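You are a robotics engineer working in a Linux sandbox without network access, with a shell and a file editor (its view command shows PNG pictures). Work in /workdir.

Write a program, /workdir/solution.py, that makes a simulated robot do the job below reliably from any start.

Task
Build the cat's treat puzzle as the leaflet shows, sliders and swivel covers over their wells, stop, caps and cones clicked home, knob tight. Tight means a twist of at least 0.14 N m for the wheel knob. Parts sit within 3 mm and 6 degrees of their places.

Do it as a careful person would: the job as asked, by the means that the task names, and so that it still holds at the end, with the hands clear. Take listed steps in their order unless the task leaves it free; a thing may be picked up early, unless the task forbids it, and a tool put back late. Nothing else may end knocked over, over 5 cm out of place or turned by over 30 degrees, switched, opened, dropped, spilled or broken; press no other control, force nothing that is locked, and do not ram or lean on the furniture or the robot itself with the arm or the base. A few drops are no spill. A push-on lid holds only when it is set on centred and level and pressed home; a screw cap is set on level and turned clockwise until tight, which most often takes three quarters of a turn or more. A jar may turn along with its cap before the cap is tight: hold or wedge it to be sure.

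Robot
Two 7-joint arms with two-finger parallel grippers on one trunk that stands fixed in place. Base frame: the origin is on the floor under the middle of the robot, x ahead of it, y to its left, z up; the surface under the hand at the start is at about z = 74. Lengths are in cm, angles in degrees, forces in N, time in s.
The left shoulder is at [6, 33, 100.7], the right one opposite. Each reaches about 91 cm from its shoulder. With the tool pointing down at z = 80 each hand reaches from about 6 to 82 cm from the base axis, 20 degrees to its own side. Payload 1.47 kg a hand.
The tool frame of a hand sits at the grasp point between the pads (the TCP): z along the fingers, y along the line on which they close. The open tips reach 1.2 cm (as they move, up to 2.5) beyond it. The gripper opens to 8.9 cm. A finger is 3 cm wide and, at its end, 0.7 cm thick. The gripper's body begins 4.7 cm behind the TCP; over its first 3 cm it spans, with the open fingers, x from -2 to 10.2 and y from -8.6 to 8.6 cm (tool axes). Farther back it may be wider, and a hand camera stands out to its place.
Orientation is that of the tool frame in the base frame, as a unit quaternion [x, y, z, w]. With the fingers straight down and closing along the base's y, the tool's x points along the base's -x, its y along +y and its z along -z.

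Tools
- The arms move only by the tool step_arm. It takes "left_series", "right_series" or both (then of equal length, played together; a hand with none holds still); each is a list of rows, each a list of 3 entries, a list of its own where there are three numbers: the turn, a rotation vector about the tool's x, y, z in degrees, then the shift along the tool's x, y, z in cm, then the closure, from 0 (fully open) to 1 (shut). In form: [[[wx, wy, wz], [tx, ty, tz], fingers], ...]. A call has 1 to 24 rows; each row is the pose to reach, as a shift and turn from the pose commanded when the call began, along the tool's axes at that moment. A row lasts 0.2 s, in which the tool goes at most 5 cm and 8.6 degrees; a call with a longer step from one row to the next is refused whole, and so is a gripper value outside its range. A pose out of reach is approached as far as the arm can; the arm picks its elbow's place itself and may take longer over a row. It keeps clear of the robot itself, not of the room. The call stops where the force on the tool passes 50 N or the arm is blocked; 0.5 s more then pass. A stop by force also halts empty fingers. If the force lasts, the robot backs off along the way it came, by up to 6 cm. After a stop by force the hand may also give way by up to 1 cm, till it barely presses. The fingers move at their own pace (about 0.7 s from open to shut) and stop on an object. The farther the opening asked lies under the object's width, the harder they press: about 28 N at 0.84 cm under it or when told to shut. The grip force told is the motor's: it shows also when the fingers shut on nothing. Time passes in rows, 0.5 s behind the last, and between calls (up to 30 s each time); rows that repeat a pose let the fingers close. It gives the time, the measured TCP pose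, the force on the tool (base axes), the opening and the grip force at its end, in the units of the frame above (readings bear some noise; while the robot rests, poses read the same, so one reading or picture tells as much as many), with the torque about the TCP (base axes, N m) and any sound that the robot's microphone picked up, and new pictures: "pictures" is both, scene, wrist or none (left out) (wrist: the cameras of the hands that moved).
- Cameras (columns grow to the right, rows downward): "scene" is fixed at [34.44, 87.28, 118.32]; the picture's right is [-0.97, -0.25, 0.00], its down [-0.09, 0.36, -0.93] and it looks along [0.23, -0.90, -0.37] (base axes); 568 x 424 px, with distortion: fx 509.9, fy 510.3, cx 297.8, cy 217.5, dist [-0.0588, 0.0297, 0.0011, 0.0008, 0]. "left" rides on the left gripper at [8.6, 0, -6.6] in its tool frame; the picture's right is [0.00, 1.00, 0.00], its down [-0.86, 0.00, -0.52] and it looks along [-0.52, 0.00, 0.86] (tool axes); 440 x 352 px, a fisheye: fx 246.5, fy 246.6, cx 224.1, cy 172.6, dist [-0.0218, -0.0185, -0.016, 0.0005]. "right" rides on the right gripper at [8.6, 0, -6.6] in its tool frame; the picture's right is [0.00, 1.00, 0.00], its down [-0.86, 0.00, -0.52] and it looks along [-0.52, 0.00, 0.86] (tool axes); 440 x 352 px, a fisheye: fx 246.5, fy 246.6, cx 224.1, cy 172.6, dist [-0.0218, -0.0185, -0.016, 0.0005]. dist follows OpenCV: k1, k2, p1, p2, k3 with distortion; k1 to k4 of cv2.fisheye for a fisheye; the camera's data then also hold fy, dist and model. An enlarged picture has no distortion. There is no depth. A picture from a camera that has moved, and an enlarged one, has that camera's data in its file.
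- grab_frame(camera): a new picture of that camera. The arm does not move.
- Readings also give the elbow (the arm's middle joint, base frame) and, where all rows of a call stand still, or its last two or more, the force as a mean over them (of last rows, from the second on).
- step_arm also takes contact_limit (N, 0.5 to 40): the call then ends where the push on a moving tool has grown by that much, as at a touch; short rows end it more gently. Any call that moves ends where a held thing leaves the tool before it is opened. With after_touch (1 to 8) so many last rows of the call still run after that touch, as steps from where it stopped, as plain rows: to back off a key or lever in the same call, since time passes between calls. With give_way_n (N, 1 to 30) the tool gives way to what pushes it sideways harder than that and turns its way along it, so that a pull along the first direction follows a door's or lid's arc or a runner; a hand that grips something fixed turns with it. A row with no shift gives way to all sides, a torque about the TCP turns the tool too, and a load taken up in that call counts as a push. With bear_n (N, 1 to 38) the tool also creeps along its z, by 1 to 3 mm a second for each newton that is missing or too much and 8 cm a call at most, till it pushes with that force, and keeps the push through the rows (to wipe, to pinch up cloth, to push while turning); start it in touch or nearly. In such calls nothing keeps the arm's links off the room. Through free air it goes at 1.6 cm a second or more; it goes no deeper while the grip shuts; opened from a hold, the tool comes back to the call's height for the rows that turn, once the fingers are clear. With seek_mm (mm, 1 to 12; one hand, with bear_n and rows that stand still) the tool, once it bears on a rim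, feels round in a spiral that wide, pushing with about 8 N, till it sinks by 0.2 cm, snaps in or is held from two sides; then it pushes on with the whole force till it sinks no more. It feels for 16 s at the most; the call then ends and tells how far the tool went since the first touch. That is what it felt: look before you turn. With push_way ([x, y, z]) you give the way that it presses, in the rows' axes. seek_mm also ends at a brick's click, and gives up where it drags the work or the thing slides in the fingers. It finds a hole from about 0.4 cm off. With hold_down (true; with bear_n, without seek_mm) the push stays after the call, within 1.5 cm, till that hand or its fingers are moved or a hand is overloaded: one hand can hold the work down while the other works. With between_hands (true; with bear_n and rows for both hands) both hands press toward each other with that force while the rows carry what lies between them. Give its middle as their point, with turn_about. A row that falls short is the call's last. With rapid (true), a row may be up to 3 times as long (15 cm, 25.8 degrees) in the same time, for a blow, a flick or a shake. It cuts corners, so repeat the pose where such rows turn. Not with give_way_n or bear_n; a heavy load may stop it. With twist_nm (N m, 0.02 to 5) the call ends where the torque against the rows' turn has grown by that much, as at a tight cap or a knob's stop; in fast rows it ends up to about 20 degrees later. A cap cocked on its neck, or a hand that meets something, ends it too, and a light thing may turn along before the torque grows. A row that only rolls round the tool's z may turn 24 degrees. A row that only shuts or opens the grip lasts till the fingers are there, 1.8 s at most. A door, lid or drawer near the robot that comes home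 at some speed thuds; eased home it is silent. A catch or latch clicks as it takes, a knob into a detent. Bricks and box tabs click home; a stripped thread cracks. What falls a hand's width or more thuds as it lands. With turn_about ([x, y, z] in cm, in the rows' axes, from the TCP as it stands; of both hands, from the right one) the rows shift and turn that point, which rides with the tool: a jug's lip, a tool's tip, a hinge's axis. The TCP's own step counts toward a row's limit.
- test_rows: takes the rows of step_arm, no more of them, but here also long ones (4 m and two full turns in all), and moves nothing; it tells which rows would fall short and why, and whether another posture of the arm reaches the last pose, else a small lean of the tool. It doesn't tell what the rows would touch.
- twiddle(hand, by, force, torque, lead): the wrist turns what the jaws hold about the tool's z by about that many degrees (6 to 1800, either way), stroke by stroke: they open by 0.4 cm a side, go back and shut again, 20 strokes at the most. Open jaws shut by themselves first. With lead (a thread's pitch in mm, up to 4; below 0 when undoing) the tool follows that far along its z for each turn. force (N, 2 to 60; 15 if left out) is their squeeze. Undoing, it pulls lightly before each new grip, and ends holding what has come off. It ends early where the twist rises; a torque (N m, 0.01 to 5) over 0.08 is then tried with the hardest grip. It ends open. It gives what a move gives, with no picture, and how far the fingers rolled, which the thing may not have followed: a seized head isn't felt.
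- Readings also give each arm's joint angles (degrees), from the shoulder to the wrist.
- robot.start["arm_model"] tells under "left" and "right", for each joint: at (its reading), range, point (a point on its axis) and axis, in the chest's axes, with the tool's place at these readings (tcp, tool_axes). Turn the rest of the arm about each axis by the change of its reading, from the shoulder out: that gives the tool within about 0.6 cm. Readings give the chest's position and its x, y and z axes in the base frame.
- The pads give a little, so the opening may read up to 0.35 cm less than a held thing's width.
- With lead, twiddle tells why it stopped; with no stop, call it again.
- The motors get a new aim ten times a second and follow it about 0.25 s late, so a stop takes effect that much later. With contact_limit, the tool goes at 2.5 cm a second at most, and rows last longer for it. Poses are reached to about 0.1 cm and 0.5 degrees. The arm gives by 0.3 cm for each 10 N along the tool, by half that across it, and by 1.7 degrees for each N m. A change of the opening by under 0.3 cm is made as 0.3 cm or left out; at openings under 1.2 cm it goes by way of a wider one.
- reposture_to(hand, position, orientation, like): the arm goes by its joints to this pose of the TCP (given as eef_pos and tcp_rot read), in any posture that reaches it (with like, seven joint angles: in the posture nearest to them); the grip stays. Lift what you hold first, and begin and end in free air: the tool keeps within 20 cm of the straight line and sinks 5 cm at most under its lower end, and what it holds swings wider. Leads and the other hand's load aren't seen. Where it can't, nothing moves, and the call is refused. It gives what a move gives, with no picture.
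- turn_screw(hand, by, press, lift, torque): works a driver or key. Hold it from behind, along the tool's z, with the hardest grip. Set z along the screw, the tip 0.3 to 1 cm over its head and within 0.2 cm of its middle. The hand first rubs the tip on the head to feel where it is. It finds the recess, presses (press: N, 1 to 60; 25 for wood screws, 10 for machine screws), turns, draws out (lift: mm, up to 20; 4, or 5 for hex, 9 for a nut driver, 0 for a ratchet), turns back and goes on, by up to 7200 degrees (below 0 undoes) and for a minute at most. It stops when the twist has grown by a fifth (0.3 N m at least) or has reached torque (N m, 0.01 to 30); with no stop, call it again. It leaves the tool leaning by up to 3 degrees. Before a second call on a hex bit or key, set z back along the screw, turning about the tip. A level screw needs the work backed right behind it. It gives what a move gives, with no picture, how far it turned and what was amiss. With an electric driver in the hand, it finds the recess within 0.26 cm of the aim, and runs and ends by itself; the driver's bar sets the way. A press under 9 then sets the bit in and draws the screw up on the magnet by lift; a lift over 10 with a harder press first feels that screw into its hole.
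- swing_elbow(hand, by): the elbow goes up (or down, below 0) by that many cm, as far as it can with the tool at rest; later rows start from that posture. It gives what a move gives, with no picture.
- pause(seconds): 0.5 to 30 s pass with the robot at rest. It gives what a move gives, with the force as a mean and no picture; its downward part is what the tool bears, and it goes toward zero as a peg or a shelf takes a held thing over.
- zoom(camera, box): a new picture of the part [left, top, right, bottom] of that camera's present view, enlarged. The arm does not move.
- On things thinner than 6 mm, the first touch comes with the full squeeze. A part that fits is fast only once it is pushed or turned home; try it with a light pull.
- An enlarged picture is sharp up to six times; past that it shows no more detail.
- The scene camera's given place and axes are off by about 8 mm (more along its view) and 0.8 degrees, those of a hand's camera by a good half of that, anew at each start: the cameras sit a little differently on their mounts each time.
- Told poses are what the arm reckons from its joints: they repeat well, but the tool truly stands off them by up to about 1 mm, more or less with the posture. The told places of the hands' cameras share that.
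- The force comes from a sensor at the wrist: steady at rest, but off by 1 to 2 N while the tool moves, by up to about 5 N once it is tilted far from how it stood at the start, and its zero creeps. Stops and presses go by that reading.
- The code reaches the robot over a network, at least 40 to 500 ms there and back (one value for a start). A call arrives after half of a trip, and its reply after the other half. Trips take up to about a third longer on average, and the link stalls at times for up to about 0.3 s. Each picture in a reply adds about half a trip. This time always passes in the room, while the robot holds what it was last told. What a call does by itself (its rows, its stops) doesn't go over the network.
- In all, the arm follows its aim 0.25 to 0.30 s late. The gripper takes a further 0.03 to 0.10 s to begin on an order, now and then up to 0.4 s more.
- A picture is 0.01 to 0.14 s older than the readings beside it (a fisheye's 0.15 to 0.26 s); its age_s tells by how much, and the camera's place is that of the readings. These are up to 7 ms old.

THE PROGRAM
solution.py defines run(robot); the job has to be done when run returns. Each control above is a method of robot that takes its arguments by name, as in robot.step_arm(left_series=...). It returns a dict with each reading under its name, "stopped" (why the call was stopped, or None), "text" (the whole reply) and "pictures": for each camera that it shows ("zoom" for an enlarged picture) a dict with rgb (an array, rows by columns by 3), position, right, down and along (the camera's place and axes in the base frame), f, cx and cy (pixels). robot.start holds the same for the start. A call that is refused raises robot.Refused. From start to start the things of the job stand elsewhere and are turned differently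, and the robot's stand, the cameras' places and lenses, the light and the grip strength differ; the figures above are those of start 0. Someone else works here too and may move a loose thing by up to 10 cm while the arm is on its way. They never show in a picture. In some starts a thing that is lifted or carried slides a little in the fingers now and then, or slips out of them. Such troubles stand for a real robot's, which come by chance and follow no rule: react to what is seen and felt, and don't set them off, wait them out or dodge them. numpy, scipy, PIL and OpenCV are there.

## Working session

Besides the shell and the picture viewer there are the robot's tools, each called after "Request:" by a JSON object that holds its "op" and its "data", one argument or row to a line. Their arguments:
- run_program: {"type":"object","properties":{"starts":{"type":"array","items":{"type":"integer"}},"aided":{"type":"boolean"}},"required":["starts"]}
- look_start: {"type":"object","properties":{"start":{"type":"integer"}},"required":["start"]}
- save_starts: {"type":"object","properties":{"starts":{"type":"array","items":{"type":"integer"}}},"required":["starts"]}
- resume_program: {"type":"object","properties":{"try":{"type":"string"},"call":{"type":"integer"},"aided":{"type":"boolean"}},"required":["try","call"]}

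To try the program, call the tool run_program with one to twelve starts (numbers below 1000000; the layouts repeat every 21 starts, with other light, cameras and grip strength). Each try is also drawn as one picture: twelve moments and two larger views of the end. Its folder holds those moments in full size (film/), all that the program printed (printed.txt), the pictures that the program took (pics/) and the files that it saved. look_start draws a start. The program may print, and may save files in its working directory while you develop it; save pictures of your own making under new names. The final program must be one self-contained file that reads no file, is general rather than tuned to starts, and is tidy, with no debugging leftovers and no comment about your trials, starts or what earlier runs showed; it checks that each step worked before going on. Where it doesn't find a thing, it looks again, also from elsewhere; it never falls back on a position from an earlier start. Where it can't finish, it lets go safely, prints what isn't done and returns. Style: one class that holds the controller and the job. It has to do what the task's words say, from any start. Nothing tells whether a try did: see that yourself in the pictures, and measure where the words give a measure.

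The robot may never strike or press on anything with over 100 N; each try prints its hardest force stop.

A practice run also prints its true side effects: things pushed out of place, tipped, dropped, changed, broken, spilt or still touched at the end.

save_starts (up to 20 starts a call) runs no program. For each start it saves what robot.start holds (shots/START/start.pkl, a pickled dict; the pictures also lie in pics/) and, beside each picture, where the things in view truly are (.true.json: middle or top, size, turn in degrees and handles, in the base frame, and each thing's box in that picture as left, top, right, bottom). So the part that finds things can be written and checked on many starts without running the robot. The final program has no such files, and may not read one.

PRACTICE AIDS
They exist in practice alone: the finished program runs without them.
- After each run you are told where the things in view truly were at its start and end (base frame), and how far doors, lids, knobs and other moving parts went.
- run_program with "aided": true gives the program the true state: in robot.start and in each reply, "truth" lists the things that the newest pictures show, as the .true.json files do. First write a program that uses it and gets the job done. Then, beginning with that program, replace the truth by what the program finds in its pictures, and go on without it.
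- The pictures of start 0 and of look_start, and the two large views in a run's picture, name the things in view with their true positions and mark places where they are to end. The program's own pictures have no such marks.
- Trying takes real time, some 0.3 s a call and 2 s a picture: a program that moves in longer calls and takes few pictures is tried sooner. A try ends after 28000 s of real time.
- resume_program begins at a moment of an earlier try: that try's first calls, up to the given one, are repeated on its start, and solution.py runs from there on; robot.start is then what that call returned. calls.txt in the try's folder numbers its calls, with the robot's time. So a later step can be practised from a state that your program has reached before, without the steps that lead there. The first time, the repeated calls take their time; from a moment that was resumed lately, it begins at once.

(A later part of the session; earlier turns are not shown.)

```bash
cd /workdir && cat dev/job.py
```

```text
class PuzzleBuilder:
    def __init__(self, robot):
        self.robot = robot
        self.state = dict(robot.start)
        self.closure = {hand: 0.0 for hand in HANDS}
        self.shoulder = {hand: np.array(self.state["chest position"]) + robot.start["arm_model"][hand]["point"][1] for hand in HANDS}
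        self.mount = {hand: np.eye(4) for hand in HANDS}
        self.lens = {hand: make_view(robot.start["pictures"][hand], self.tool(hand), FULL_GAP, np.eye(4)) for hand in HANDS}
        self.wood = {hand: table_colour([self.lens[hand]]) for hand in HANDS}
        self.table_z = TABLE_Z
        self.board = None
        self.bare = None
        self.strangers = None
        self.loose = []
        self.fitted = []
        self.held = None

    # ------------------------------------------------------------ moving

    def call(self, name, **arguments):
        reply = getattr(self.robot, name)(**arguments)
        self.state.update(reply)
        return reply

    def tool(self, hand):
        return rigid(self.state[hand + "_eef_pos"], Rotation.from_quat(self.state[hand + "_tcp_rot"]).as_matrix())

    def gap(self, hand):
        return float(np.clip(self.state[hand + "_finger_gap"], 0, FULL_GAP))

    def bearing(self, hand, point):
        return azimuth(np.asarray(point)[:2] - self.shoulder[hand][:2])

    def between(self, hand, start, end, step=4.6, turn=8.0):
        """Evenly spaced poses up to `end`, turning the way round that keeps the wrist off its limit."""
        bearings = [self.bearing(hand, pose[:3, 3]) for pose in (start, end)]
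        headings = [bearing + wrap(heading_of(pose) - bearing) for bearing, pose in zip(bearings, (start, end))]
        first, last = (Rotation.from_matrix(rot("z", -heading) @ pose[:3, :3]) for heading, pose in zip(headings, (start, end)))
        lean, swing, shift = (first.inv() * last).as_rotvec(), headings[1] - headings[0], end[:3, 3] - start[:3, 3]
        count = max(1, int(np.ceil(max(norm(shift) / step, np.hypot(swing, np.degrees(norm(lean))) / turn))))
        return [rigid(start[:3, 3] + shift * t, rot("z", headings[0] + swing * t) @ (first * Rotation.from_rotvec(lean * t)).as_matrix())
                for t in np.arange(1, count + 1) / count]

    def play(self, hand, poses, **options):
        """Go through the poses, one a row, until they end or something stops the arm."""
        origin = self.tool(hand)
        for first in range(0, len(poses), 24):
            steps = [inv(origin) @ pose for pose in poses[first:first + 24]]
            rows = [[Rotation.from_matrix(s[:3, :3]).as_rotvec(degrees=True).tolist(), s[:3, 3].tolist(), self.closure[hand]] for s in steps]
            reply = self.call("step_arm", **{hand + "_series": rows}, **options)
            if reply["stopped"]:
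                break
            origin = origin @ steps[-1]
        return reply

    def move(self, hand, *targets, step=4.6, settle=1, **options):
        poses = [pose for start, end in zip((self.tool(hand), *targets), targets) for pose in self.between(hand, start, end, step)]
        return self.play(hand, poses + poses[-1:] * settle, **options)

    def set_gap(self, hand, gap, rows=3):
        self.closure[hand] = float(np.clip(1 - gap / FULL_GAP, 0, 1))
        if rows:
            self.play(hand, [self.tool(hand)] * rows)

    def lift_needed(self, hand, room, waypoints, gap):
        """How much higher a way has to run to keep the hand, and what it holds, clear of everything."""
        lift = 0.0
        for start, end in zip(waypoints, waypoints[1:]):
            for pose in self.between(hand, start, end, step=1.5):
                lift = max(lift, -clearance(room, pose, gap, self.shoulder[hand]))
                if self.held:
                    points = apply(pose @ self.held.pose, self.held.kind.shape.points[::3])
                    lift = max(lift, (look_up(room.near, points) - points[:, 2]).max())
        return lift

    def travel(self, hand, target):
        """Go to a pose over everything that lies in the way, with the other arm parked."""
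        self.park(HANDS[hand == "left"])
        room = self.room()
        room.near = np.maximum(room.far + 0.9, self.table_z + 3.2)
        start, gap = self.tool(hand), max(self.gap(hand), FULL_GAP * (1 - self.closure[hand]))
        ways = [[start, target]]
        lifts = [self.lift_needed(hand, room, ways[0], gap)]
        if lifts[0] > 8:
            inner = [rigid(self.shoulder[hand] * [1, 1, 0] * 0.2 - pose[:3, 3] * [0.2, 0.2, 0]) @ pose for pose in (start, target)]
            ways.append([start, *inner, target])
            lifts.append(self.lift_needed(hand, room, ways[1], gap) + 2)
        way, lift = ways[np.argmin(lifts)], min(lifts)
        reply = self.move(hand, *([raised(pose, lift) for pose in way] if lift > 0 else way[1:-1]), target)
        if reply["stopped"]:
            raise RuntimeError(f"the {hand} arm was stopped on its way: {reply['stopped']}")
        if norm(self.tool(hand)[:3, 3] - target[:3, 3]) > 0.5 or angle_between(self.tool(hand), target) > 2:
            raise RuntimeError(f"the {hand} arm does not get there")

    def park(self, hand):
        """Bring an empty hand high up to its own side, with the elbow up."""
        tool, spot = self.tool(hand), rigid((36, 40 * SIDE[hand], self.table_z + 34), hand_turn(0, 0))
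        if norm(tool[:3, 3] - spot[:3, 3]) < 1:
            return
        if self.strangers is not None:
            inward = (self.shoulder[hand] - tool[:3, 3]) * [1, 1, 0]
            pull = inward * max(0, 1 - 60 / norm(inward))
            clear = raised(tool, max(0, self.table_z + 13 - tool[2, 3]))
            self.move(hand, clear, rigid(pull + UP * max(0, self.table_z + 24 - clear[2, 3])) @ clear, spot, settle=0)
        self.call("reposture_to", hand=hand, position=spot[:3, 3].tolist(),
                  orientation=Rotation.from_matrix(spot[:3, :3]).as_quat().tolist(), like=[0, -10, 0, 125, 0, 60, 0])

    # ------------------------------------------------------------ looking

    def view(self, hand, picture):
        view = make_view(picture, self.tool(hand), self.gap(hand), self.mount[hand])
        view.table = self.wood[hand]
        return view

    def wide_view(self, hand):
        return self.view(hand, self.call("grab_frame", camera=hand)["pictures"][hand])

    def close_view(self, hand, point, radius):
        """An enlarged picture of the ball of that radius round the point."""
        lens, tool = self.lens[hand], self.tool(hand)
        lens = remounted(Record(**{**vars(lens), "tool": tool, "told": tool @ inv(lens.tool) @ lens.told}), self.mount[hand])
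        half = np.clip(radius * pixels_per_cm(lens, point), 37, 170)
        middle = project(lens, point).clip(half, lens.size - 1 - half)
        corners = [int(c) for c in np.r_[middle - half, middle + half]]
        return self.view(hand, self.call("zoom", camera=hand, box=corners)["pictures"]["zoom"])

    def camera_pose(self, hand, point, twist, pitch):
        """The tool's pose that puts the camera at the point, or as near to it as the arm reaches."""
        point = np.array(point, float)
        inward = (self.shoulder[hand] - point) * [1, 1, 0]
        turn = hand_turn(self.bearing(hand, point) + twist, pitch)
        poses = [rigid(point + inward * share - turn @ CAMERA, turn) for share in np.arange(0, 0.5, 0.02)]
        return next((pose for pose in poses if norm(wrist_of(pose, self.shoulder[hand]) - self.shoulder[hand]) < 61), poses[-1])

    def overview(self):
        """Views of the whole table from both hands."""
        views = {}
        for hand in HANDS:
            self.park(HANDS[hand == "left"])
            self.set_gap(hand, 0, rows=0)
            views[hand] = []
            stations = [(47, 34, 8), (60, 46, 25), (78, 31, 31), (70, 3, 25) if hand == "left" else (48, 4, 8)]
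            for x, y, pitch in stations:
                tool = self.tool(hand)
                target = self.camera_pose(hand, (x, y * SIDE[hand], self.table_z + 39), 0, pitch)
                self.move(hand, raised(tool, max(0, self.table_z + 24 - tool[2, 3])), target, settle=2)
                views[hand].append(self.wide_view(hand))
            self.wood[hand] = table_colour(views[hand])
            for view in views[hand]:
                view.table = self.wood[hand]
        return views

    def touch_table(self, hand):
        """Feel the table's height with the shut finger tips, at a bare place."""
        free = cv2.erode(self.bare, disc(5)) > 0
        x, y = GRID[free][norm(GRID[free] - (48, 26 * SIDE[hand]), axis=1).argmin()]
        over = tip_pose((x, y, self.table_z + 2), self.bearing(hand, (x, y)), 0, 0)
        self.move(hand, raised(over, 14), over)
        if self.move(hand, raised(over, -4), step=0.25, settle=0, contact_limit=3)["stopped"]:
            height = self.tool(hand)[2, 3] - tip_depth(0)
        else:
            height = self.table_z
        self.move(hand, raised(over, 16))
        return height

    def calibrate(self, hand, views):
        """Find how the hand's camera sits on its mount, from views of the board at several angles."""
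        board_z = self.touch_table(hand) + BOARD_HEIGHT
        for _ in range(3):
            for twist, pitch in ((-75, 25), (0, 45), (75, 25), (0, 10)):
                self.move(hand, self.camera_pose(hand, self.board[:3, 3] + UP * 26, twist, pitch), settle=2)
                views = views + [self.wide_view(hand)]
            mount, board, agreeing = solve_mount(views, self.board, board_z)
            if agreeing >= max(3, len(views) - 3):
                self.mount[hand], self.board = mount, board
                return board_z - BOARD_HEIGHT
            self.board, views = find_board(views[-2:]), []
        raise RuntimeError(f"the {hand} camera does not show the board well enough")

    def survey(self):
        """Look over the whole table: the board, the loose parts and what else stands there."""
        views = self.overview()
        every = views["left"] + views["right"]
        self.board = raised(find_board(every), self.table_z - TABLE_Z)
        if self.bare is None:
            self.bare, _ = table_charts(every, self.table_z)
            heights = []
            for hand in HANDS[::-1]:
                self.park(HANDS[hand == "left"])
                heights.append(self.calibrate(hand, views[hand]))
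            self.table_z = np.mean(heights)
            every = [remounted(view, self.mount[hand]) for hand in HANDS for view in views[hand]]
        self.take_stock(every)

    def take_stock(self, views):
        self.board = fit(views, BOARD, self.board, (1, 1, 0.02, 0.01, 0.01, 2), COARSE, blockers=self.blockers()).pose
        bare, pale = table_charts(views, self.table_z)
        under_board = np.uint8(paint(np.zeros(FINE_SIZE), BOARD, self.board)[::2, ::2] > 0)
        self.bare = cv2.morphologyEx(bare | cv2.dilate(under_board, disc(1.5)), cv2.MORPH_CLOSE, disc(6))
        self.loose = self.find_parts(views, KINDS.values(), self.bare & (1 - under_board))
        known = paint(np.zeros(FINE_SIZE), BOARD, self.board)
        for part in self.loose:
            paint(known, part.kind.shape, part.pose)
        self.strangers = self.table_z + stranger_heights(bare, pale, cv2.dilate(np.uint8(known[::2, ::2] > 0), disc(2)))

    def find_parts(self, views, kinds, where):
        """The parts of these kinds that the views show on the table, as many as are not yet fitted."""
        found = []
        for name, places in spots(views, kinds, self.table_z).items():
            kind = KINDS[name]
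            for x, y in [place for place in places if look_up(where, place)][:kind.count + 3]:
                point = np.array([[x, y, self.table_z + 1]])
                near = sorted((v for v in views if not blocked(v, point, grow=1)[0]), key=lambda v: norm(v.camera[:3, 3] - point))
                results = [examine(view, kind, x, y, self.table_z, kind.rests) for view in near[:2]]
                found += [Record(kind=kind, pose=result.pose, score=result.score) for result in results if result.score > 0.45]
        parts = []
        for part in sorted(found, key=lambda part: -part.score):
            same = sum(other.kind is part.kind for other in parts + self.fitted)
            if same < part.kind.count and all(norm(middle_of(part) - middle_of(other)) > 2 for other in parts):
                parts.append(part)
        return parts

    def blockers(self, hand=None):
        """The parts that may hide the board's edges."""
        parts = [(part.kind.shape, self.board @ part.pose) for part in self.fitted]
        return parts + ([(self.held.kind.shape, self.tool(hand) @ self.held.pose)] if self.held and hand else [])

    def see_board(self, hand, wide, close):
        """Place the board anew from a wide and a close view; it may have been pushed."""
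        def from_guess(guess):
            self.board = flat(*guess[:2, 3], self.table_z + BOARD_HEIGHT, azimuth(guess[:3, 0]))
            return fit([wide, close], BOARD, self.board, (0.5, 0.5, 0.08, 0.1, 0.1, 2), blockers=self.blockers(hand))

        before = self.board
        best = from_guess(before)
        if best.share < 0.55:
            guesses = [best_shift(wide, BOARD, before, 2.5, self.blockers(hand))[1], find_board([wide])]
            guesses = [fit([wide], BOARD, guess, (1, 1, 0.02, 0.01, 0.01, 3), COARSE).pose for guess in guesses]
            best = max([best, *map(from_guess, guesses)], key=lambda result: result.share)
        self.board = best.pose if best.share > 0.4 else before
        if best.share <= 0.4:
            raise RuntimeError("the board is not to be seen")

    def see_held(self, view):
        """Measure how the held part really sits in the fingers."""
        shape, expected = self.held.kind.shape, view.tool @ self.held.pose
        starts = expected, best_shift(view, shape, expected, 0.8, keep_height=False)[1]
        results = [fit([view], shape, start, (0.3, 0.1, 0.1, 1, 2, 3), axes=view.tool[:3, :3], prior=expected) for start in starts]
        best = max(results, key=lambda result: result.share)
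        if best.share < 0.35:
            raise RuntimeError(f"the {self.held.kind.name} does not sit in the fingers as it should")
        self.held.pose = inv(view.tool) @ best.pose

    # ------------------------------------------------------------ planning

    def room(self, without=None):
        heights = paint(self.strangers.copy(), BOARD, self.board)
        for shape, pose in self.blockers() + [(part.kind.shape, part.pose) for part in self.loose if part is not without]:
            paint(heights, shape, pose)
        return make_room(heights)

    def transfer(self, kind, pose, ends, room):
        """The easiest way for one hand to take a part from its pose to one of the ends (each a list of poses), or None."""
        ways, ends = holds(kind, pose, ends[0][0]), np.array(ends)
        if not ways:
            return None
        tools = np.array([hold for hold, _ in ways])
        blind = {"slider": np.abs(tools[:, 0, 1]), "stop": np.abs(tools[:, 0, 1]), "cover": (1 - tools[:, 1, 0]) / 2}
        costs = np.array([(strain(pose @ tools, shoulder) + 0.8 * blind.get(kind.form, 0))[:, None]
                          + 1.3 * strain(ends @ tools[:, None, None], shoulder).max(2) for shoulder in self.shoulder.values()])
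        can_take = {}
        for index in np.argsort(costs, axis=None)[:np.isfinite(costs).sum()]:
            side, way, end = np.unravel_index(index, costs.shape)
            (hold, width), shoulder = ways[way], self.shoulder[HANDS[side]]
            if (side, way) not in can_take:
                can_take[side, way] = clearance(room, pose @ hold, width + APPROACH_GAP, shoulder) > 0
            if can_take[side, way] and all(clearance(room, p @ hold, width + RELEASE_GAP, shoulder) > 0 for p in ends[end]):
                return Record(cost=costs[side, way, end], hand=HANDS[side], hold=hold, width=width, end=ends[end][0], final=False)
        return None

    def free_spots(self, room, *poses):
        """Bare places on the table, the handiest first for a part that comes from and goes to these poses."""
        free = (cv2.dilate(room.far, disc(3.5)) < self.table_z + 0.5) & (cv2.erode(self.bare, disc(5)) > 0)
        places = GRID[::10, ::10][free[::10, ::10]]
        cost = 0
        for pose in poses:
            efforts = []
            for shoulder in self.shoulder.values():
                out = norm(places - shoulder[:2], axis=1)
                efforts.append((out - 54).clip(0) / 2 + (42 - out).clip(0) / 2 + max(0, norm(pose[:2, 3] - shoulder[:2]) - 72))
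            cost = cost + np.min(efforts, axis=0) + norm(places - pose[:2, 3], axis=1) / 10
        return [flat(x, y, self.table_z) for x, y in places[np.argsort(cost)]]

    def goals(self, step):
        """The poses in which a part may go in, each with those that it then passes."""
        turns = np.arange(0, 360, step.kind.period or 15)
        ways = [flat(BAY_X, TRACK_Y, 0), step.pose] if step.kind.form == "slider" else [step.pose]
        return [[self.board @ pose @ flat(0, 0, 0, turn) for pose in ways] for turn in turns]

    def route(self, part, step):
        """The next move for a part: to the board if a hand can, else to a place and pose from where it goes on."""
        kind, room, goals = part.kind, self.room(without=part), self.goals(step)
        plan = is_upright(part.pose) and self.transfer(kind, part.pose, goals, room)
        if plan:
            plan.final = True
            return plan
        spots_ = self.free_spots(room, part.pose, goals[0][0])

        def turned(spot, tilt):
            return [[spot @ flat(0, 0, 0, turn) @ resting(kind.shape, tilt)] for turn in range(0, 360, 15)]

        plans = []
        for spot in spots_[:24]:
            first = self.transfer(kind, part.pose, turned(spot, 0), room)
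            second = first and self.transfer(kind, first.end, goals, room)
            plans += [(first.cost + second.cost, first)] if second else []
            if len(plans) == 4:
                break
        for spot in [] if is_upright(part.pose) or plans and min(cost for cost, _ in plans) < 26 else spots_[:3]:
            for ends in turned(spot, 90)[::2]:
                first = self.transfer(kind, part.pose, [ends], room)
                second = first and self.transfer(kind, first.end, turned(spot, 0), room)
                plans += [(first.cost + second.cost + 8, first)] if second else []
        if not plans:
            raise RuntimeError(f"no hand can take the {kind.name} where it lies")
        return min(plans, key=lambda entry: entry[0])[1]

    # ------------------------------------------------------------ handling a part

    def stand_back(self, hand, tool):
        """Go to where the camera has a free view of what lies between the fingers at that pose."""
        heading = heading_of(tool)
        pitch = max(0.0, np.degrees(np.arcsin(tool[2, 0])))
        self.travel(hand, rigid(tool[:3, 3], hand_turn(heading, min(pitch, 50))) @ rigid((0, 0, -6.5)))

    def inspect(self, hand, part):
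        """Measure a loose part's pose from near; if it is gone, look round for it."""
        kind, (x, y, _) = part.kind, middle_of(part)
        view = self.close_view(hand, middle_of(part), kind.shape.radius + 1.2)
        result = examine(view, kind, x, y, self.table_z, kind.rests)
        if result.score > 0.55:
            part.pose, part.score = result.pose, result.score
            return
        self.loose = [other for other in self.loose if other is not part]
        around = self.bare & (norm(GRID - (x, y), axis=2) < 16)
        for found in self.find_parts([self.wide_view(hand)], [kind], around):
            if all(norm(middle_of(found) - middle_of(other)) > 2 for other in self.loose):
                self.loose.append(found)
                break
        raise RuntimeError(f"the {kind.name} is not where it was")

    def pick(self, part, step):
        """Take a loose part in the hold that its next move needs, and give the plan for that move."""
        plan = self.route(part, step)
        for _ in range(3):
            hand, tool = plan.hand, part.pose @ plan.hold
            self.set_gap(hand, plan.width + 2 * APPROACH_GAP, rows=0)
            self.stand_back(hand, tool)
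            self.inspect(hand, part)
            plan = self.route(part, step)
            if plan.hand == hand and norm((part.pose @ plan.hold - tool)[:3, 3]) < 2.5:
                break
        hand, tool = plan.hand, part.pose @ plan.hold
        self.set_gap(hand, plan.width + APPROACH_GAP, rows=0)
        self.travel(hand, raised(tool, 4))
        if self.move(hand, tool, contact_limit=6)["stopped"]:
            raise RuntimeError(f"the fingers met something over the {part.kind.name}")
        self.set_gap(hand, 0, rows=4)
        if not -0.45 < self.gap(hand) - plan.width < 0.25:
            raise RuntimeError(f"the fingers did not close on the {part.kind.name}")
        self.loose = [other for other in self.loose if other is not part]
        self.held = Record(kind=part.kind, hand=hand, width=plan.width, pose=inv(plan.hold))
        self.move(hand, raised(tool, 1.5), step=0.8, settle=0)
        return plan

    def check_hold(self):
        if abs(self.gap(self.held.hand) - self.held.width) > 0.6:
            raise RuntimeError(f"the {self.held.kind.name} has slipped from the fingers")

    def held_pose(self):
        return self.tool(self.held.hand) @ self.held.pose

    def release(self):
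        """Open the fingers, rise clear, and give the tool's pose from before."""
        hand, tool = self.held.hand, self.tool(self.held.hand)
        self.set_gap(hand, self.held.width + RELEASE_GAP)
        self.held = None
        self.move(hand, raised(tool, 4), step=1.5, settle=0)
        return tool

    def set_down(self, end):
        """Put the held part on the table, to be taken anew."""
        hand, kind = self.held.hand, self.held.kind
        self.travel(hand, raised(end, 3.5) @ inv(self.held.pose))
        self.check_hold()
        self.see_held(self.close_view(hand, apply(self.held_pose(), kind.shape.centre), kind.shape.radius + 0.8))
        target = end @ inv(self.held.pose)
        self.move(hand, raised(target, 0.7), settle=0)
        self.move(hand, raised(target, -0.2), step=0.15, settle=0, contact_limit=3)
        self.release()
        self.loose.append(Record(kind=kind, pose=end, score=1.0))

    def align(self, place, height):
        """Bring the held part to that height over a pose on the board, by sight of both."""
        hand, shape = self.held.hand, self.held.kind.shape
        for attempt in range(5):
            target = self.board @ raised(place, height) @ inv(self.held.pose)
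            miss = np.abs(apply(self.held_pose(), shape.corners) - apply(target @ self.held.pose, shape.corners)).max()
            if attempt and miss < 0.04:
                return
            if miss > 1.5 and height > 0.5:
                self.travel(hand, target)
            else:
                self.move(hand, target)
            self.check_hold()
            close = self.close_view(hand, apply(self.held_pose(), shape.centre) - UP * height / 2, shape.radius + 1.5)
            self.see_held(close)
            self.see_board(hand, self.wide_view(hand), close)

    def lower(self, place, force):
        """Lower the held part until it is pushed back with that force, and give the height that is left."""
        hand = self.held.hand
        self.move(hand, self.board @ raised(place, -0.25) @ inv(self.held.pose), step=0.2, settle=0, contact_limit=force)
        self.check_hold()
        return (inv(self.board) @ self.held_pose())[2, 3] - place[2, 3]

    def insert(self, step, place):
        self.align(place, step.entry - place[2, 3] + 0.6)
        left = self.lower(place, 6)
        return left

    def slide(self, step, place):
        """Push the held slider along the track to its well."""
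        hand = self.held.hand
        well = rigid(step.pose[:3, 3], place[:3, :3])
        self.move(hand, self.board @ raised(well, 0.04) @ inv(self.held.pose), step=0.5, contact_limit=6)
        self.align(well, 0.04)

    def press(self, hand, step, tool):
        """Press a part home from above with the shut finger tips."""
        top = apply(self.board @ step.pose, [0, 0, step.kind.shape.corners[:, 2].max()])
        over = tip_pose(top + UP, heading_of(tool), np.degrees(np.arcsin(tool[2, 0])), 0, inset=0.1)
        self.move(hand, raised(self.tool(hand), max(0, over[2, 3] + 0.5 - self.tool(hand)[2, 3])), settle=0)
        self.set_gap(hand, 0)
        self.move(hand, over)
        self.move(hand, raised(over, -1.5), step=0.15, settle=0, contact_limit=4)
        self.move(hand, raised(self.tool(hand), -1.8), step=0.08, settle=0, contact_limit=40)
        self.move(hand, raised(over, 1))

    def screw(self, step):
        hand = self.held.hand
        self.call("twiddle", hand=hand, by=720, force=15, torque=0.2, lead=1.5)

    def check(self, hand, step, tool):
        """Look at a part on the board and give its pose there."""
        self.set_gap(hand, 7, rows=0)
        self.stand_back(hand, tool)
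        shape = step.kind.shape
        close = self.close_view(hand, apply(self.board @ step.pose, shape.centre), shape.radius + 1.5)
        others = self.blockers()
        self.fitted.append(Record(kind=step.kind, pose=step.pose))
        self.see_board(hand, self.wide_view(hand), close)
        result = fit([close], shape, self.board @ step.pose, (0.1, 0.1, 0.3, 0.5, 0.5, 5), blockers=others)
        return inv(self.board) @ result.pose, result.share

    def do(self, step):
        for _ in range(4):
            if not any(part.kind is step.kind for part in self.loose):
                self.survey()
            parts = [part for part in self.loose if part.kind is step.kind]
            if not parts:
                raise RuntimeError(f"no {step.kind.name} is to be seen")
            plan = self.pick(max(parts, key=lambda part: part.score + is_upright(part.pose)), step)
            if plan.final:
                break
            self.set_down(plan.end)
        hand, place = plan.hand, inv(self.board) @ plan.end
        self.insert(step, place)
        if step.kind.form == "slider":
            self.slide(step, place)
        if step.kind.form == "knob":
            self.screw(step)
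        tool = self.release()
        if step.clicks:
            self.press(hand, step, tool)
        return self.check(hand, step, tool)

    def build(self):
        for hand in HANDS:
            self.park(hand)
        self.survey()
        for step in STEPS:
            for _ in range(3):
                try:
                    self.do(step)
                    break
                except RuntimeError as trouble:
                    print(trouble)
                    if self.held:
                        return
                    for hand in HANDS:
                        if self.tool(hand)[2, 3] < 85:
                            self.set_gap(hand, 6)
                            self.move(hand, raised(self.tool(hand), 5))
        for hand in HANDS:
            self.park(hand)
```

```bash
cd /workdir && cat dev/debug.py dev/run_full.py dev/show.py dev/lib.py dev/t6.py dev/t4.py dev/truth.py dev/draw.py; ls runs/008_start0 runs/008_start0/film; ls start0/pics
```

```text
# ================= development only
import pickle, time, traceback
def instrument(robot):
    LOG=open('log.txt','w'); S=Record(n=0,depth=0,pics=[],fits=[])
    def say(*a):
        print(' '*S.depth+' '.join(str(x) for x in a),file=LOG,flush=True)
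    def v3(v,n=2): return '['+' '.join('%.*f'%(n,x) for x in v)+']'
    def d6(d): return v3(d[:3])+v3(np.degrees(d[3:]),1)
    P=PuzzleBuilder
    oc=P.call
    def call(self,name,**a):
        S.n+=1
        try: r=oc(self,name,**a)
        except Exception as e:
            say('#%d'%S.n,name,'REFUSED',e); raise
        extra=[l for l in r['text'].split('\n') if l.strip() and not l.startswith(('left_','right_','chest','time')) and 'allow' not in l and 'picture' not in l]
        hand=a.get('hand') or ('left' if 'left_series' in a else 'right')
        opts={k:v for k,v in a.items() if not k.endswith('series') and k not in('position','orientation','like','hand')}
        if name not in('zoom','grab_frame') and (r.get('stopped') or extra or (opts and name!='reposture_to')):
            t=self.tool(hand)
            say('#%d'%S.n,hand[0],name[:4],opts,'t=%.0f'%self.state['time_s'],v3(t[:3,3]),'F',v3(self.state[hand+'_contact_force'],1),'Tz %.2f'%self.state[hand+'_torque'][2],'gap %.2f'%self.gap(hand),'|',(r.get('stopped') or '')[:110],'|',' / '.join(extra)[:260])
        return r
    P.call=call
    ov=P.view
    def view(self,hand,picture):
        v=ov(self,hand,picture); v.n=S.n
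        S.pics.append(dict(n=S.n,hand=hand,picture={k:x for k,x in picture.items() if k!='rgb'},tool=v.tool,gap=self.gap(hand),mount=self.mount[hand],wood=self.wood[hand],board=self.board,
            held=self.held and (self.held.kind.name,self.held.pose),fitted=[(p.kind.name,p.pose) for p in self.fitted],loose=[(p.kind.name,p.pose) for p in self.loose],z=self.table_z))
        return v
    P.view=view
    def wrap_(name,before=None,after=None):
        if not hasattr(P,name): return
        f=getattr(P,name)
        def g(self,*a,**k):
            m=before(self,*a,**k) if before else None
            try: r=f(self,*a,**k)
            except Exception as e:
                if not getattr(e,'told',0): say('!!',name,'#%d'%S.n,repr(e)); e.told=1
                raise
            if after: after(self,m,r,*a,**k)
            return r
        setattr(P,name,g)
    def joints(b,h): return v3(b.state[h+'_joint angles'],0)
    def pitch(t): return np.degrees(np.arcsin(t[2,0]))
    wrap_('do',lambda b,s:say('==',s.kind.name,'#%d t=%.0f'%(S.n,b.state['time_s'])))
    wrap_('calibrate',None,lambda b,m,r,h,v:say('calib',h,'z %.2f'%r,d6(difference(b.mount[h]@rigid(CAMERA),rigid(CAMERA))),v3(b.board[:3,3])))
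    wrap_('take_stock',None,lambda b,m,r,*a:say('stock',len(b.loose),' '.join('%s(%.0f,%.0f)%.2f'%(p.kind.name[:3],*middle_of(p)[:2],p.score) for p in b.loose)))
    wrap_('inspect',lambda b,h,p:middle_of(p),lambda b,m,r,h,p:say(' inspect #%d'%S.n,h,v3(middle_of(p)),'moved',v3(middle_of(p)-m),'score %.2f'%p.score))
    wrap_('pick',None,lambda b,m,r,*a:say(' picked',r.hand,'final' if r.final else 'relay'+v3(r.end[:2,3],0),'pitch %.0f cost %.1f gap %.2f'%(pitch(b.tool(r.hand)),r.cost,b.gap(r.hand)),joints(b,r.hand)))
    wrap_('see_held',lambda b,v,*a:b.held.pose,lambda b,m,r,v,*a:say(' held #%d'%v.n,d6(difference(b.held.pose,m))))
    wrap_('see_board',lambda b,*a:b.board,lambda b,m,r,*a:say(' board #%d'%S.n,d6(difference(b.board,m,m[:3,:3])),'z %.2f'%b.board[2,3]))
    wrap_('lower',None,lambda b,m,r,*a,**k:say(' lowered: left %.2f'%r,joints(b,b.held.hand)))
    wrap_('check',None,lambda b,m,r,h,s,*a:say(' CHECK',s.kind.name,d6(difference(r[0],s.pose)),'share %.2f'%r[1]))
    for n in ('travel','route','align','press','slide','screw','set_down'): wrap_(n)
    of=globals()['fit']
    def fit_(views,shape,*a,**k):
        r=of(views,shape,*a,**k)
        name='board' if shape is BOARD else next((n for n,s in SHAPES.items() if s is shape),'hand')
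        S.fits.append(([getattr(v,'n',-1) for v in views],name,r.pose,r.share,r.seen)); return r
    globals()['fit']=fit_
    S.say=say
    return S
def dump(S,b):
    pickle.dump(dict(pics=S.pics,fits=S.fits,mount=b.mount,board=b.board,strangers=b.strangers,bare=b.bare),open('dbg.pkl','wb'))
def run(robot):
    S=instrument(robot); b=PuzzleBuilder(robot); t=time.time()
    try: b.build()
    except Exception: S.say(traceback.format_exc()); print('CRASH')
    finally:
        S.say('END calls',S.n,'real %.0f'%(time.time()-t)); dump(S,b)
# show.py run cols zoom n1 n2 ... : pictures with the last fits made on them
exec(open('/workdir/dev/lib.py').read())
def load(run):
    D=pickle.load(open(f'/workdir/runs/{run}/dbg.pkl','rb')); D['run']=run
    fs=sorted((f for f in glob.glob(f'/workdir/runs/{run}/pics/*.png') if '/000_' not in f),key=lambda f:int(f.split('/')[-1].split('_')[0]))
    for p,f in zip(D['pics'][::-1],fs[::-1]): p['file']=f
    D['byn']={p['n']:p for p in D['pics']}; return D
def getview(D,n):
    p=D['byn'][n]; f=p['file']
    v=make_view(dict(p['picture'],rgb=cv2.imread(f)[...,::-1]),p['tool'],p['gap'],p['mount']); v.table=p['wood']; v.info=p; v.n=n
    return v
if __name__=='__main__':
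    D=load(sys.argv[1]); ims=[];L=[]
    for n in map(int,sys.argv[4:]):
        v=getview(D,n); best={}
        for ns,name,pose,share,seen in D['fits']:
            if n in ns and (name not in best or share>best[name][1]): best[name]=(pose,share)
        bl=[(SHAPES[k],p) for k,(p,s) in best.items() if k!='board']+[(KINDS[k].shape,v.info['board']@p) for k,p in v.info['fitted']]
        im=overlay(v,[(SHAPES[k],p,(0,255,0)) for k,(p,s) in best.items() if k!='board']+[(v.hand,v.tool,(255,200,0))],float(sys.argv[3]))
        if 'board' in best:
            im2=overlay(v,[(BOARD,best['board'][0],(0,0,255))],float(sys.argv[3]),blockers=bl); base=overlay(v,[],float(sys.argv[3])); im=np.where((im2!=base).any(2,keepdims=True),im2,im)
        ims.append(im); L.append(f'{n} '+' '.join('%s %.2f'%(k,s) for k,(p,s) in best.items()))
    montage(ims,int(sys.argv[2]),labels=L)
import sys,pickle,time,glob; sys.path.insert(0,'/workdir/dev')
exec(''.join(open(f'/workdir/dev/{n}.py').read() for n in ('core','find','plan','job','draw')))
from truth import truth
np.set_printoptions(precision=2,suppress=True,linewidth=170)
exec(open('dev/show.py').read().split("if __name__")[0])
D=load('008_start0')
for n,k in ((44,'red slider'),(87,'yellow slider'),(244,'cover'),(272,'cover'),(301,'cover'),(308,'cap'),(341,'cap'),(346,'cap'),(427,'cone'),(451,'cone'),(209,'stop'),(373,'hat')):
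    v=getview(D,n); K=KINDS[k]; c=v.camera
    ray=c[:3,:3]@np.r_[(v.size/2-v.middle)/v.focal,1]; p=c[:3,3]+ray*(75-c[2,3])/ray[2]
    t=time.time(); r=examine(v,K,p[0],p[1],74.01,K.rests); print(n,k,'share %.2f score %.2f'%(r.share,r.score),apply(r.pose,K.shape.centre),azimuth(r.pose[:3,0]).round(1),'%.1fs'%(time.time()-t))
exec(open('dev/t4.py').read().split("if __name__")[0].split('\n',1)[1])
def cands(b,W):
    out=[]
    oe=examine
    def ex(view,kind,*a,**k):
        r=oe(view,kind,*a,**k); out.append((kind.name,apply(r.pose,kind.shape.centre),r.score,r.share)); return r
    globals()['examine']=ex
    t=time.time(); b.take_stock(W); globals()['examine']=oe
    print(len(b.loose),'%.1fs'%(time.time()-t),' '.join('%s%.2f'%(p.kind.name[:3],p.score) for p in b.loose))
    print('   others',' '.join('%s(%.0f,%.0f)%.2f'%(k[:3],*p[:2],s) for k,p,s,sh in out if s>.3 and not any(q.kind.name==k and norm(middle_of(q)-p)<2 for q in b.loose)))
for s in (27,28,36): cands(*offline(f'runs/007_start{s}/survey.pkl',s))
b=PuzzleBuilder(Record(start=pickle.load(open('shots/0/start.pkl','rb')))); W=[]
for p in D['pics'][:8]:
    v=remounted(getview(D,p['n']),D['mount'][p['hand']]); v.table=[q for q in D['pics'] if q['hand']==p['hand']][-1]['wood']; W.append(v)
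b.board=find_board(W); cands(b,W)
exec(open('dev/lib.py').read())
from types import SimpleNamespace
def offline(path,s):
    D=pickle.load(open(path,'rb'))
    st=pickle.load(open(f'shots/{s%21}/start.pkl','rb'))
    b=PuzzleBuilder(SimpleNamespace(start=st))
    V=[make_view(p,t,g,np.eye(4)) for h,p,t,g in D['pics'][:16]]
    b.board=find_board(V[:8])
    for h,views in (('right',V[4:12]),('left',V[:4]+V[12:16])):
        b.mount[h],b.board,n=solve_mount(views,b.board,76.2)
    W=[]
    for h,vs in (('left',V[:4]),('right',V[4:8])):
        b.wood[h]=table_colour(vs)
        for v in vs: v.table=b.wood[h]; W.append(remounted(v,b.mount[h]))
    return b,W
if __name__=='__main__':
  ims=[]
  for s in (27,28,36):
    b,W=offline(f'runs/007_start{s}/survey.pkl',s)
    t=time.time(); b.take_stock(W); print(s,'%.1fs'%(time.time()-t),len(b.loose))
    print('  '.join('%s(%.0f,%.0f,%.0f)%.2f'%(p.kind.name[:3],*middle_of(p)[:2],azimuth(p.pose[:3,0 if is_upright(p.pose) else 2]),p.score) for p in b.loose))
    r=b.room(); im=cv2.applyColorMap(np.uint8(np.sqrt((r.heights-74).clip(0,30)/30)*255),cv2.COLORMAP_TURBO)[::-1,::-1]
    ims.append(im)
    t=time.time(); out=[]
    for step in STEPS:
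        ps=[p for p in b.loose if p.kind is step.kind]
        if not ps: out.append('NONE '+step.kind.name); continue
        p=ps[0]
        try:
            for k in range(4):
                pl=b.route(p,step); tl=p.pose@pl.hold
                out.append('%s:%s%s p%.0f c%.1f'%(step.kind.name[:3],pl.hand[0],'' if pl.final else '>(%.0f,%.0f)'%tuple(pl.end[:2,3]),np.degrees(np.arcsin(tl[2,0])),pl.cost))
                if pl.final: break
                p.pose=pl.end
        except RuntimeError as e: out.append('FAIL '+str(e))
        b.loose=[q for q in b.loose if q is not p]; b.fitted.append(Record(kind=step.kind,pose=step.pose))
    print(' | '.join(out),'%.1fs'%(time.time()-t))
  montage(ims,2)
import json,glob,numpy as np
def truth(s):
    T={}
    for f in glob.glob(f'/workdir/shots/{s%21}/pics/*.true.json'):
        d=json.load(open(f))
        d=d if isinstance(d,list) else d.get('things',d)
        for t in d: T[(t['name'],round(t['centre'][0]),round(t['centre'][1]))]=t
    return list(T.values())
def overlay(view,items,zoom=2,crop=None,blockers=()):
    im=cv2.resize((view.rgb[...,::-1]*255).astype(np.uint8),None,fx=zoom,fy=zoom,interpolation=cv2.INTER_CUBIC)
    for shape,pose,col in items:
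        i=visible_edges(view,shape,pose,blockers)
        for u,v in (project(view,apply(pose,shape.points[i]))+.5)*zoom-.5:
            cv2.circle(im,(int(u*16),int(v*16)),10,col,-1,cv2.LINE_AA,4)
    if crop is not None:
        c,r=crop; u,v=((project(view,np.array(c))+.5)*zoom).astype(int)
        im=np.pad(im,((r,r),(r,r),(0,0)))[max(v,0):v+2*r,max(u,0):u+2*r]
    return im
def montage(ims,cols,path='v/a.png',labels=None):
    H=max(i.shape[0] for i in ims);W=max(i.shape[1] for i in ims)
    M=np.zeros(((len(ims)+cols-1)//cols*H,cols*W,3),np.uint8)
    for k,i in enumerate(ims):
        i=np.ascontiguousarray(i)
        if labels: cv2.putText(i,labels[k],(3,14),0,0.45,(255,255,255),1)
        M[k//cols*H:k//cols*H+i.shape[0],k%cols*W:k%cols*W+i.shape[1]]=i
    cv2.imwrite(path,M)
runs/008_start0:
calls.txt
dbg.pkl
film
film.png
log.txt
pics
printed.txt
solution.py

runs/008_start0/film:
00_0s.png
01_26s.png
02_59s.png
03_101s.png
04_128s.png
05_163s.png
06_207s.png
07_261s.png
08_330s.png
09_464s.png
10_575s.png
11_674s.png
000_left.json
000_left.png
000_right.json
000_right.png
000_scene.json
000_scene.png
```

View /workdir/start0/pics/000_scene.png

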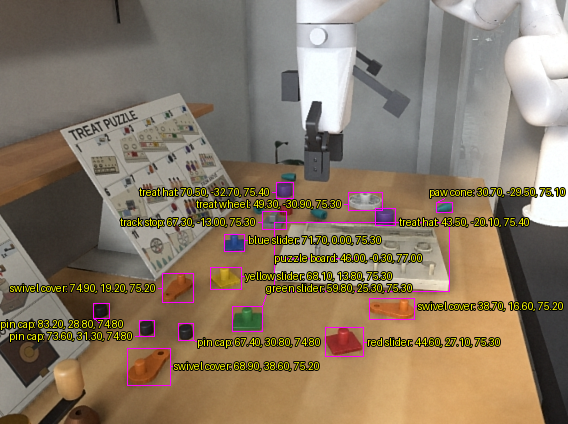

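```bash
cd /workdir && grep -v "^ held\|^ board" runs/008_start0/log.txt | sed -e "s/stopped in row/row/" -e "s/'contact_limit'/cl/" | cut -c1-210 | tail -n 95
```

```text
 lowered: left 1.21 [8 6 40 140 -6 36 -47]
 CHECK cover [0.04 0.00 0.08][-0.1 0.0 0.8] share 0.20
== cover #270 t=307
 inspect #272 left [74.85 19.23 75.29] moved [-0.14 -0.02 0.10] score 0.89
#274 l step {cl: 6} t=314 [74.66 17.62 77.78] F [0.5 -0.3 0.0] Tz 0.00 gap 2.76 |  | 
 picked left final pitch 10 cost 3.0 gap 1.41 [-0 55 17 67 -8 54 -50]
#292 l step {cl: 6} t=330 [37.97 3.39 80.00] F [0.4 -0.2 0.4] Tz -0.01 gap 1.41 | row 15 (left hand): the force on the tool changed by as much as was asked; the commanded pose now l | stopped in row 15 (left ha
 lowered: left -0.00 [11 7 30 145 -1 18 -12]
 CHECK cover [-0.02 -0.03 0.04][0.0 0.0 1.1] share 0.89
== cover #297 t=334
!! inspect #302 RuntimeError('the cover is not where it was')
== cover #304 t=348
!! route #304 RuntimeError('no hand can take the cover where it lies')
== cover #304 t=348
!! route #304 RuntimeError('no hand can take the cover where it lies')
== cap #304 t=348
 inspect #308 left [83.14 28.80 74.77] moved [-0.25 -0.05 -0.04] score 0.90
#310 l step {cl: 6} t=363 [82.79 28.77 77.27] F [0.1 -0.2 0.0] Tz 0.02 gap 3.36 |  | 
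 picked left final pitch 20 cost 6.0 gap 1.95 [1 61 3 61 -7 38 9]
#328 l step {cl: 6} t=377 [32.71 7.07 82.19] F [0.7 -0.3 1.7] Tz -0.01 gap 1.95 | row 3 (left hand): the force on the tool changed by as much as was asked; the commanded pose now li | stopped in row 3 (left han
 lowered: left 2.03 [11 -11 42 162 56 8 -51]
#334 l step {cl: 4} t=386 [32.75 6.99 80.94] F [0.1 -0.2 -0.1] Tz 0.01 gap 0.00 |  | 
#335 l step {cl: 40} t=390 [32.77 7.04 80.83] F [-0.7 2.6 4.7] Tz -0.01 gap 0.00 | row 18 (left hand): the force on the tool changed by as much as was asked; the commanded pose now l | stopped in row 18 (left h
 CHECK cap [0.02 -0.01 -0.02][-0.0 0.0 0.0] share 0.11
== cap #339 t=392
!! inspect #342 RuntimeError('the cap is not where it was')
== cap #344 t=399
!! inspect #347 RuntimeError('the cap is not where it was')
== cap #349 t=403
!! inspect #352 RuntimeError('the cap is not where it was')
== cap #354 t=408
!! inspect #357 RuntimeError('the cap is not where it was')
== cap #359 t=412
!! inspect #362 RuntimeError('the cap is not where it was')
== cap #364 t=417
!! inspect #367 RuntimeError('the cap is not where it was')
== hat #369 t=421
 inspect #373 right [43.52 -20.21 75.37] moved [-0.02 -0.16 -0.02] score 0.96
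#375 r step {cl: 6} t=433 [43.54 -20.16 77.62] F [0.5 0.0 -0.2] Tz -0.01 gap 5.61 |  | 
 picked right final pitch 0 cost 0.0 gap 4.17 [1 6 18 144 -4 30 7]
#393 r step {cl: 6} t=447 [34.55 -2.73 79.85] F [0.4 0.0 0.3] Tz -0.01 gap 4.17 | row 8 (right hand): the force on the tool changed by as much as was asked; the commanded pose now l | stopped in row 8 (right ha
 lowered: left 0.02 [16 9 30 139 -8 34 -1]
 CHECK hat [0.08 -0.00 -0.02][-0.2 -0.1 0.2] share 0.94
== hat #398 t=451
 inspect #400 right [70.52 -32.71 75.49] moved [-0.06 -0.12 0.10] score 0.92
#402 r step {cl: 6} t=458 [70.57 -32.68 77.65] F [0.2 0.2 -0.5] Tz -0.01 gap 5.64 |  | 
 picked right final pitch 0 cost 0.0 gap 4.20 [-4 45 5 80 -5 54 4]
#420 r step {cl: 6} t=473 [40.66 -2.11 79.82] F [0.7 -0.3 3.2] Tz -0.01 gap 4.20 |  | 
 lowered: left 0.02 [19 16 23 129 -10 36 12]
 CHECK hat [0.05 -0.06 -0.07][-0.2 -0.1 1.1] share 1.00
== cone #425 t=477
 inspect #427 right [72.87 -44.37 75.22] moved [0.15 -0.15 0.11] score 0.94
#429 r step {cl: 6} t=485 [72.94 -44.35 76.75] F [0.3 0.2 -0.2] Tz -0.01 gap 5.40 |  | 
 picked right relay[52 -14] pitch 0 cost 1.2 gap 3.87 [-17 55 11 66 -10 60 -91]
#435 r step {cl: 3} t=494 [51.92 -15.92 76.76] F [0.6 0.1 -0.1] Tz -0.01 gap 3.87 | row 7 (right hand): the force on the tool changed by as much as was asked; the commanded pose now l | stopped in row 7 (right 
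 inspect #439 right [52.00 -15.89 75.17] moved [-0.00 0.11 0.07] score 0.92
#441 r step {cl: 6} t=505 [52.02 -16.57 77.22] F [1.0 0.0 0.4] Tz 0.06 gap 3.63 |  | 
 picked right relay[52 -16] pitch -30 cost 10.3 gap 2.16 [9 20 2 127 50 38 59]
#447 r step {cl: 3} t=517 [50.16 -17.06 76.59] F [0.5 -1.2 0.9] Tz 0.14 gap 2.16 | row 7 (right hand): the force on the tool changed by as much as was asked; the commanded pose now l | stopped in row 7 (right h
 inspect #451 right [52.04 -16.04 76.05] moved [0.04 -0.04 0.05] score 0.82
#453 r step {cl: 6} t=527 [51.98 -16.01 76.93] F [0.3 0.4 0.0] Tz -0.01 gap 3.57 |  | 
 picked right final pitch -0 cost 0.1 gap 2.19 [-15 25 36 123 -24 39 22]
#471 r step {cl: 6} t=541 [46.83 -1.91 79.29] F [-0.2 0.3 0.9] Tz -0.01 gap 2.19 | row 10 (right hand): the force on the tool changed by as much as was asked; the commanded pose now  | stopped in row 10 (right 
 lowered: left 0.20 [-3 30 42 118 -29 42 20]
#477 r step {cl: 4} t=549 [46.88 -1.87 82.68] F [0.6 0.1 0.0] Tz -0.01 gap 0.00 | row 9 (right hand): the force on the tool changed by as much as was asked; the commanded pose now l | stopped in row 9 (right ha
#478 r step {cl: 40} t=554 [47.07 -1.68 82.63] F [-6.5 -5.9 31.7] Tz 0.01 gap 0.00 |  | 
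 CHECK cone [0.05 -0.06 0.20][0.0 -0.2 0.0] share 1.00
== cone #482 t=557
 inspect #484 right [73.56 -19.51 75.14] moved [-0.01 0.01 0.04] score 0.96
#486 r step {cl: 6} t=564 [73.56 -19.45 76.85] F [0.2 0.4 0.1] Tz -0.01 gap 3.60 |  | 
 picked right relay[53 -14] pitch 0 cost 2.1 gap 2.16 [-11 65 43 59 -41 69 -96]
#492 r step {cl: 3} t=573 [51.99 -15.96 76.87] F [0.2 0.3 0.1] Tz -0.01 gap 2.16 | row 6 (right hand): the force on the tool changed by as much as was asked; the commanded pose now l | stopped in row 6 (right h
 inspect #496 right [51.99 -16.02 75.21] moved [-0.01 -0.02 0.10] score 0.94
#498 r step {cl: 6} t=586 [51.64 -16.62 77.23] F [0.9 0.1 0.3] Tz 0.04 gap 3.60 |  | 
 picked right relay[52 -16] pitch -30 cost 10.2 gap 2.16 [-26 20 45 138 53 9 82]
#505 r step {cl: 3} t=600 [50.25 -17.18 76.68] F [0.3 -1.6 1.0] Tz 0.18 gap 2.16 | row 6 (right hand): the force on the tool changed by as much as was asked; the commanded pose now l | stopped in row 6 (right h
 inspect #509 right [52.14 -16.09 76.03] moved [0.14 -0.09 0.03] score 0.83
#511 r step {cl: 6} t=611 [52.13 -16.08 76.89] F [0.5 0.2 0.1] Tz -0.01 gap 3.57 |  | 
 picked right final pitch 0 cost 0.1 gap 2.19 [-1 22 22 123 -13 37 2]
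#529 r step {cl: 6} t=625 [50.93 -1.45 79.26] F [0.4 0.2 0.6] Tz -0.01 gap 2.19 | row 9 (right hand): the force on the tool changed by as much as was asked; the commanded pose now l | stopped in row 9 (right ha
 lowered: left 0.19 [14 30 22 109 -16 44 24]
#535 r step {cl: 4} t=634 [50.98 -1.44 82.67] F [0.3 0.2 0.2] Tz -0.01 gap 0.00 | row 9 (right hand): the force on the tool changed by as much as was asked; the commanded pose now l | stopped in row 9 (right ha
#536 r step {cl: 40} t=639 [51.07 -1.32 82.54] F [-8.8 -7.0 29.1] Tz -0.04 gap 0.00 |  | heard: snap
 CHECK cone [-0.03 -0.04 0.06][-0.2 -0.1 -0.3] share 1.00
== cone #540 t=641
 inspect #542 right [58.63 -19.39 75.18] moved [-0.14 -0.14 0.06] score 0.87
#544 r step {cl: 6} t=648 [59.26 -19.68 77.17] F [1.1 -0.3 0.1] Tz 0.01 gap 3.60 |  | 
 picked right relay[56 -16] pitch -30 cost 11.0 gap 2.19 [-2 48 14 78 8 79 34]
#550 r step {cl: 3} t=659 [54.25 -17.03 76.60] F [0.4 -1.2 0.8] Tz 0.15 gap 2.19 | row 7 (right hand): the force on the tool changed by as much as was asked; the commanded pose now l | stopped in row 7 (right h
 inspect #554 right [56.03 -16.00 76.05] moved [0.03 0.00 0.05] score 0.81
#556 r step {cl: 6} t=669 [55.97 -15.97 76.93] F [0.3 0.1 -0.1] Tz -0.01 gap 3.57 |  | 
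 picked right final pitch -0 cost 0.1 gap 2.16 [45 67 -59 69 -124 -72 154]
#559 r step {} t=674 [55.21 -3.83 83.65] F [0.5 -0.1 -0.4] Tz -0.02 gap 2.16 |  | right hand out of reach, approached as far as the arm can: row 5 (row 5: joint 6, 7 at its end (1 is at the shoulder); short by 
!! travel #559 RuntimeError('the right arm does not get there')
END calls 559 real 867
```

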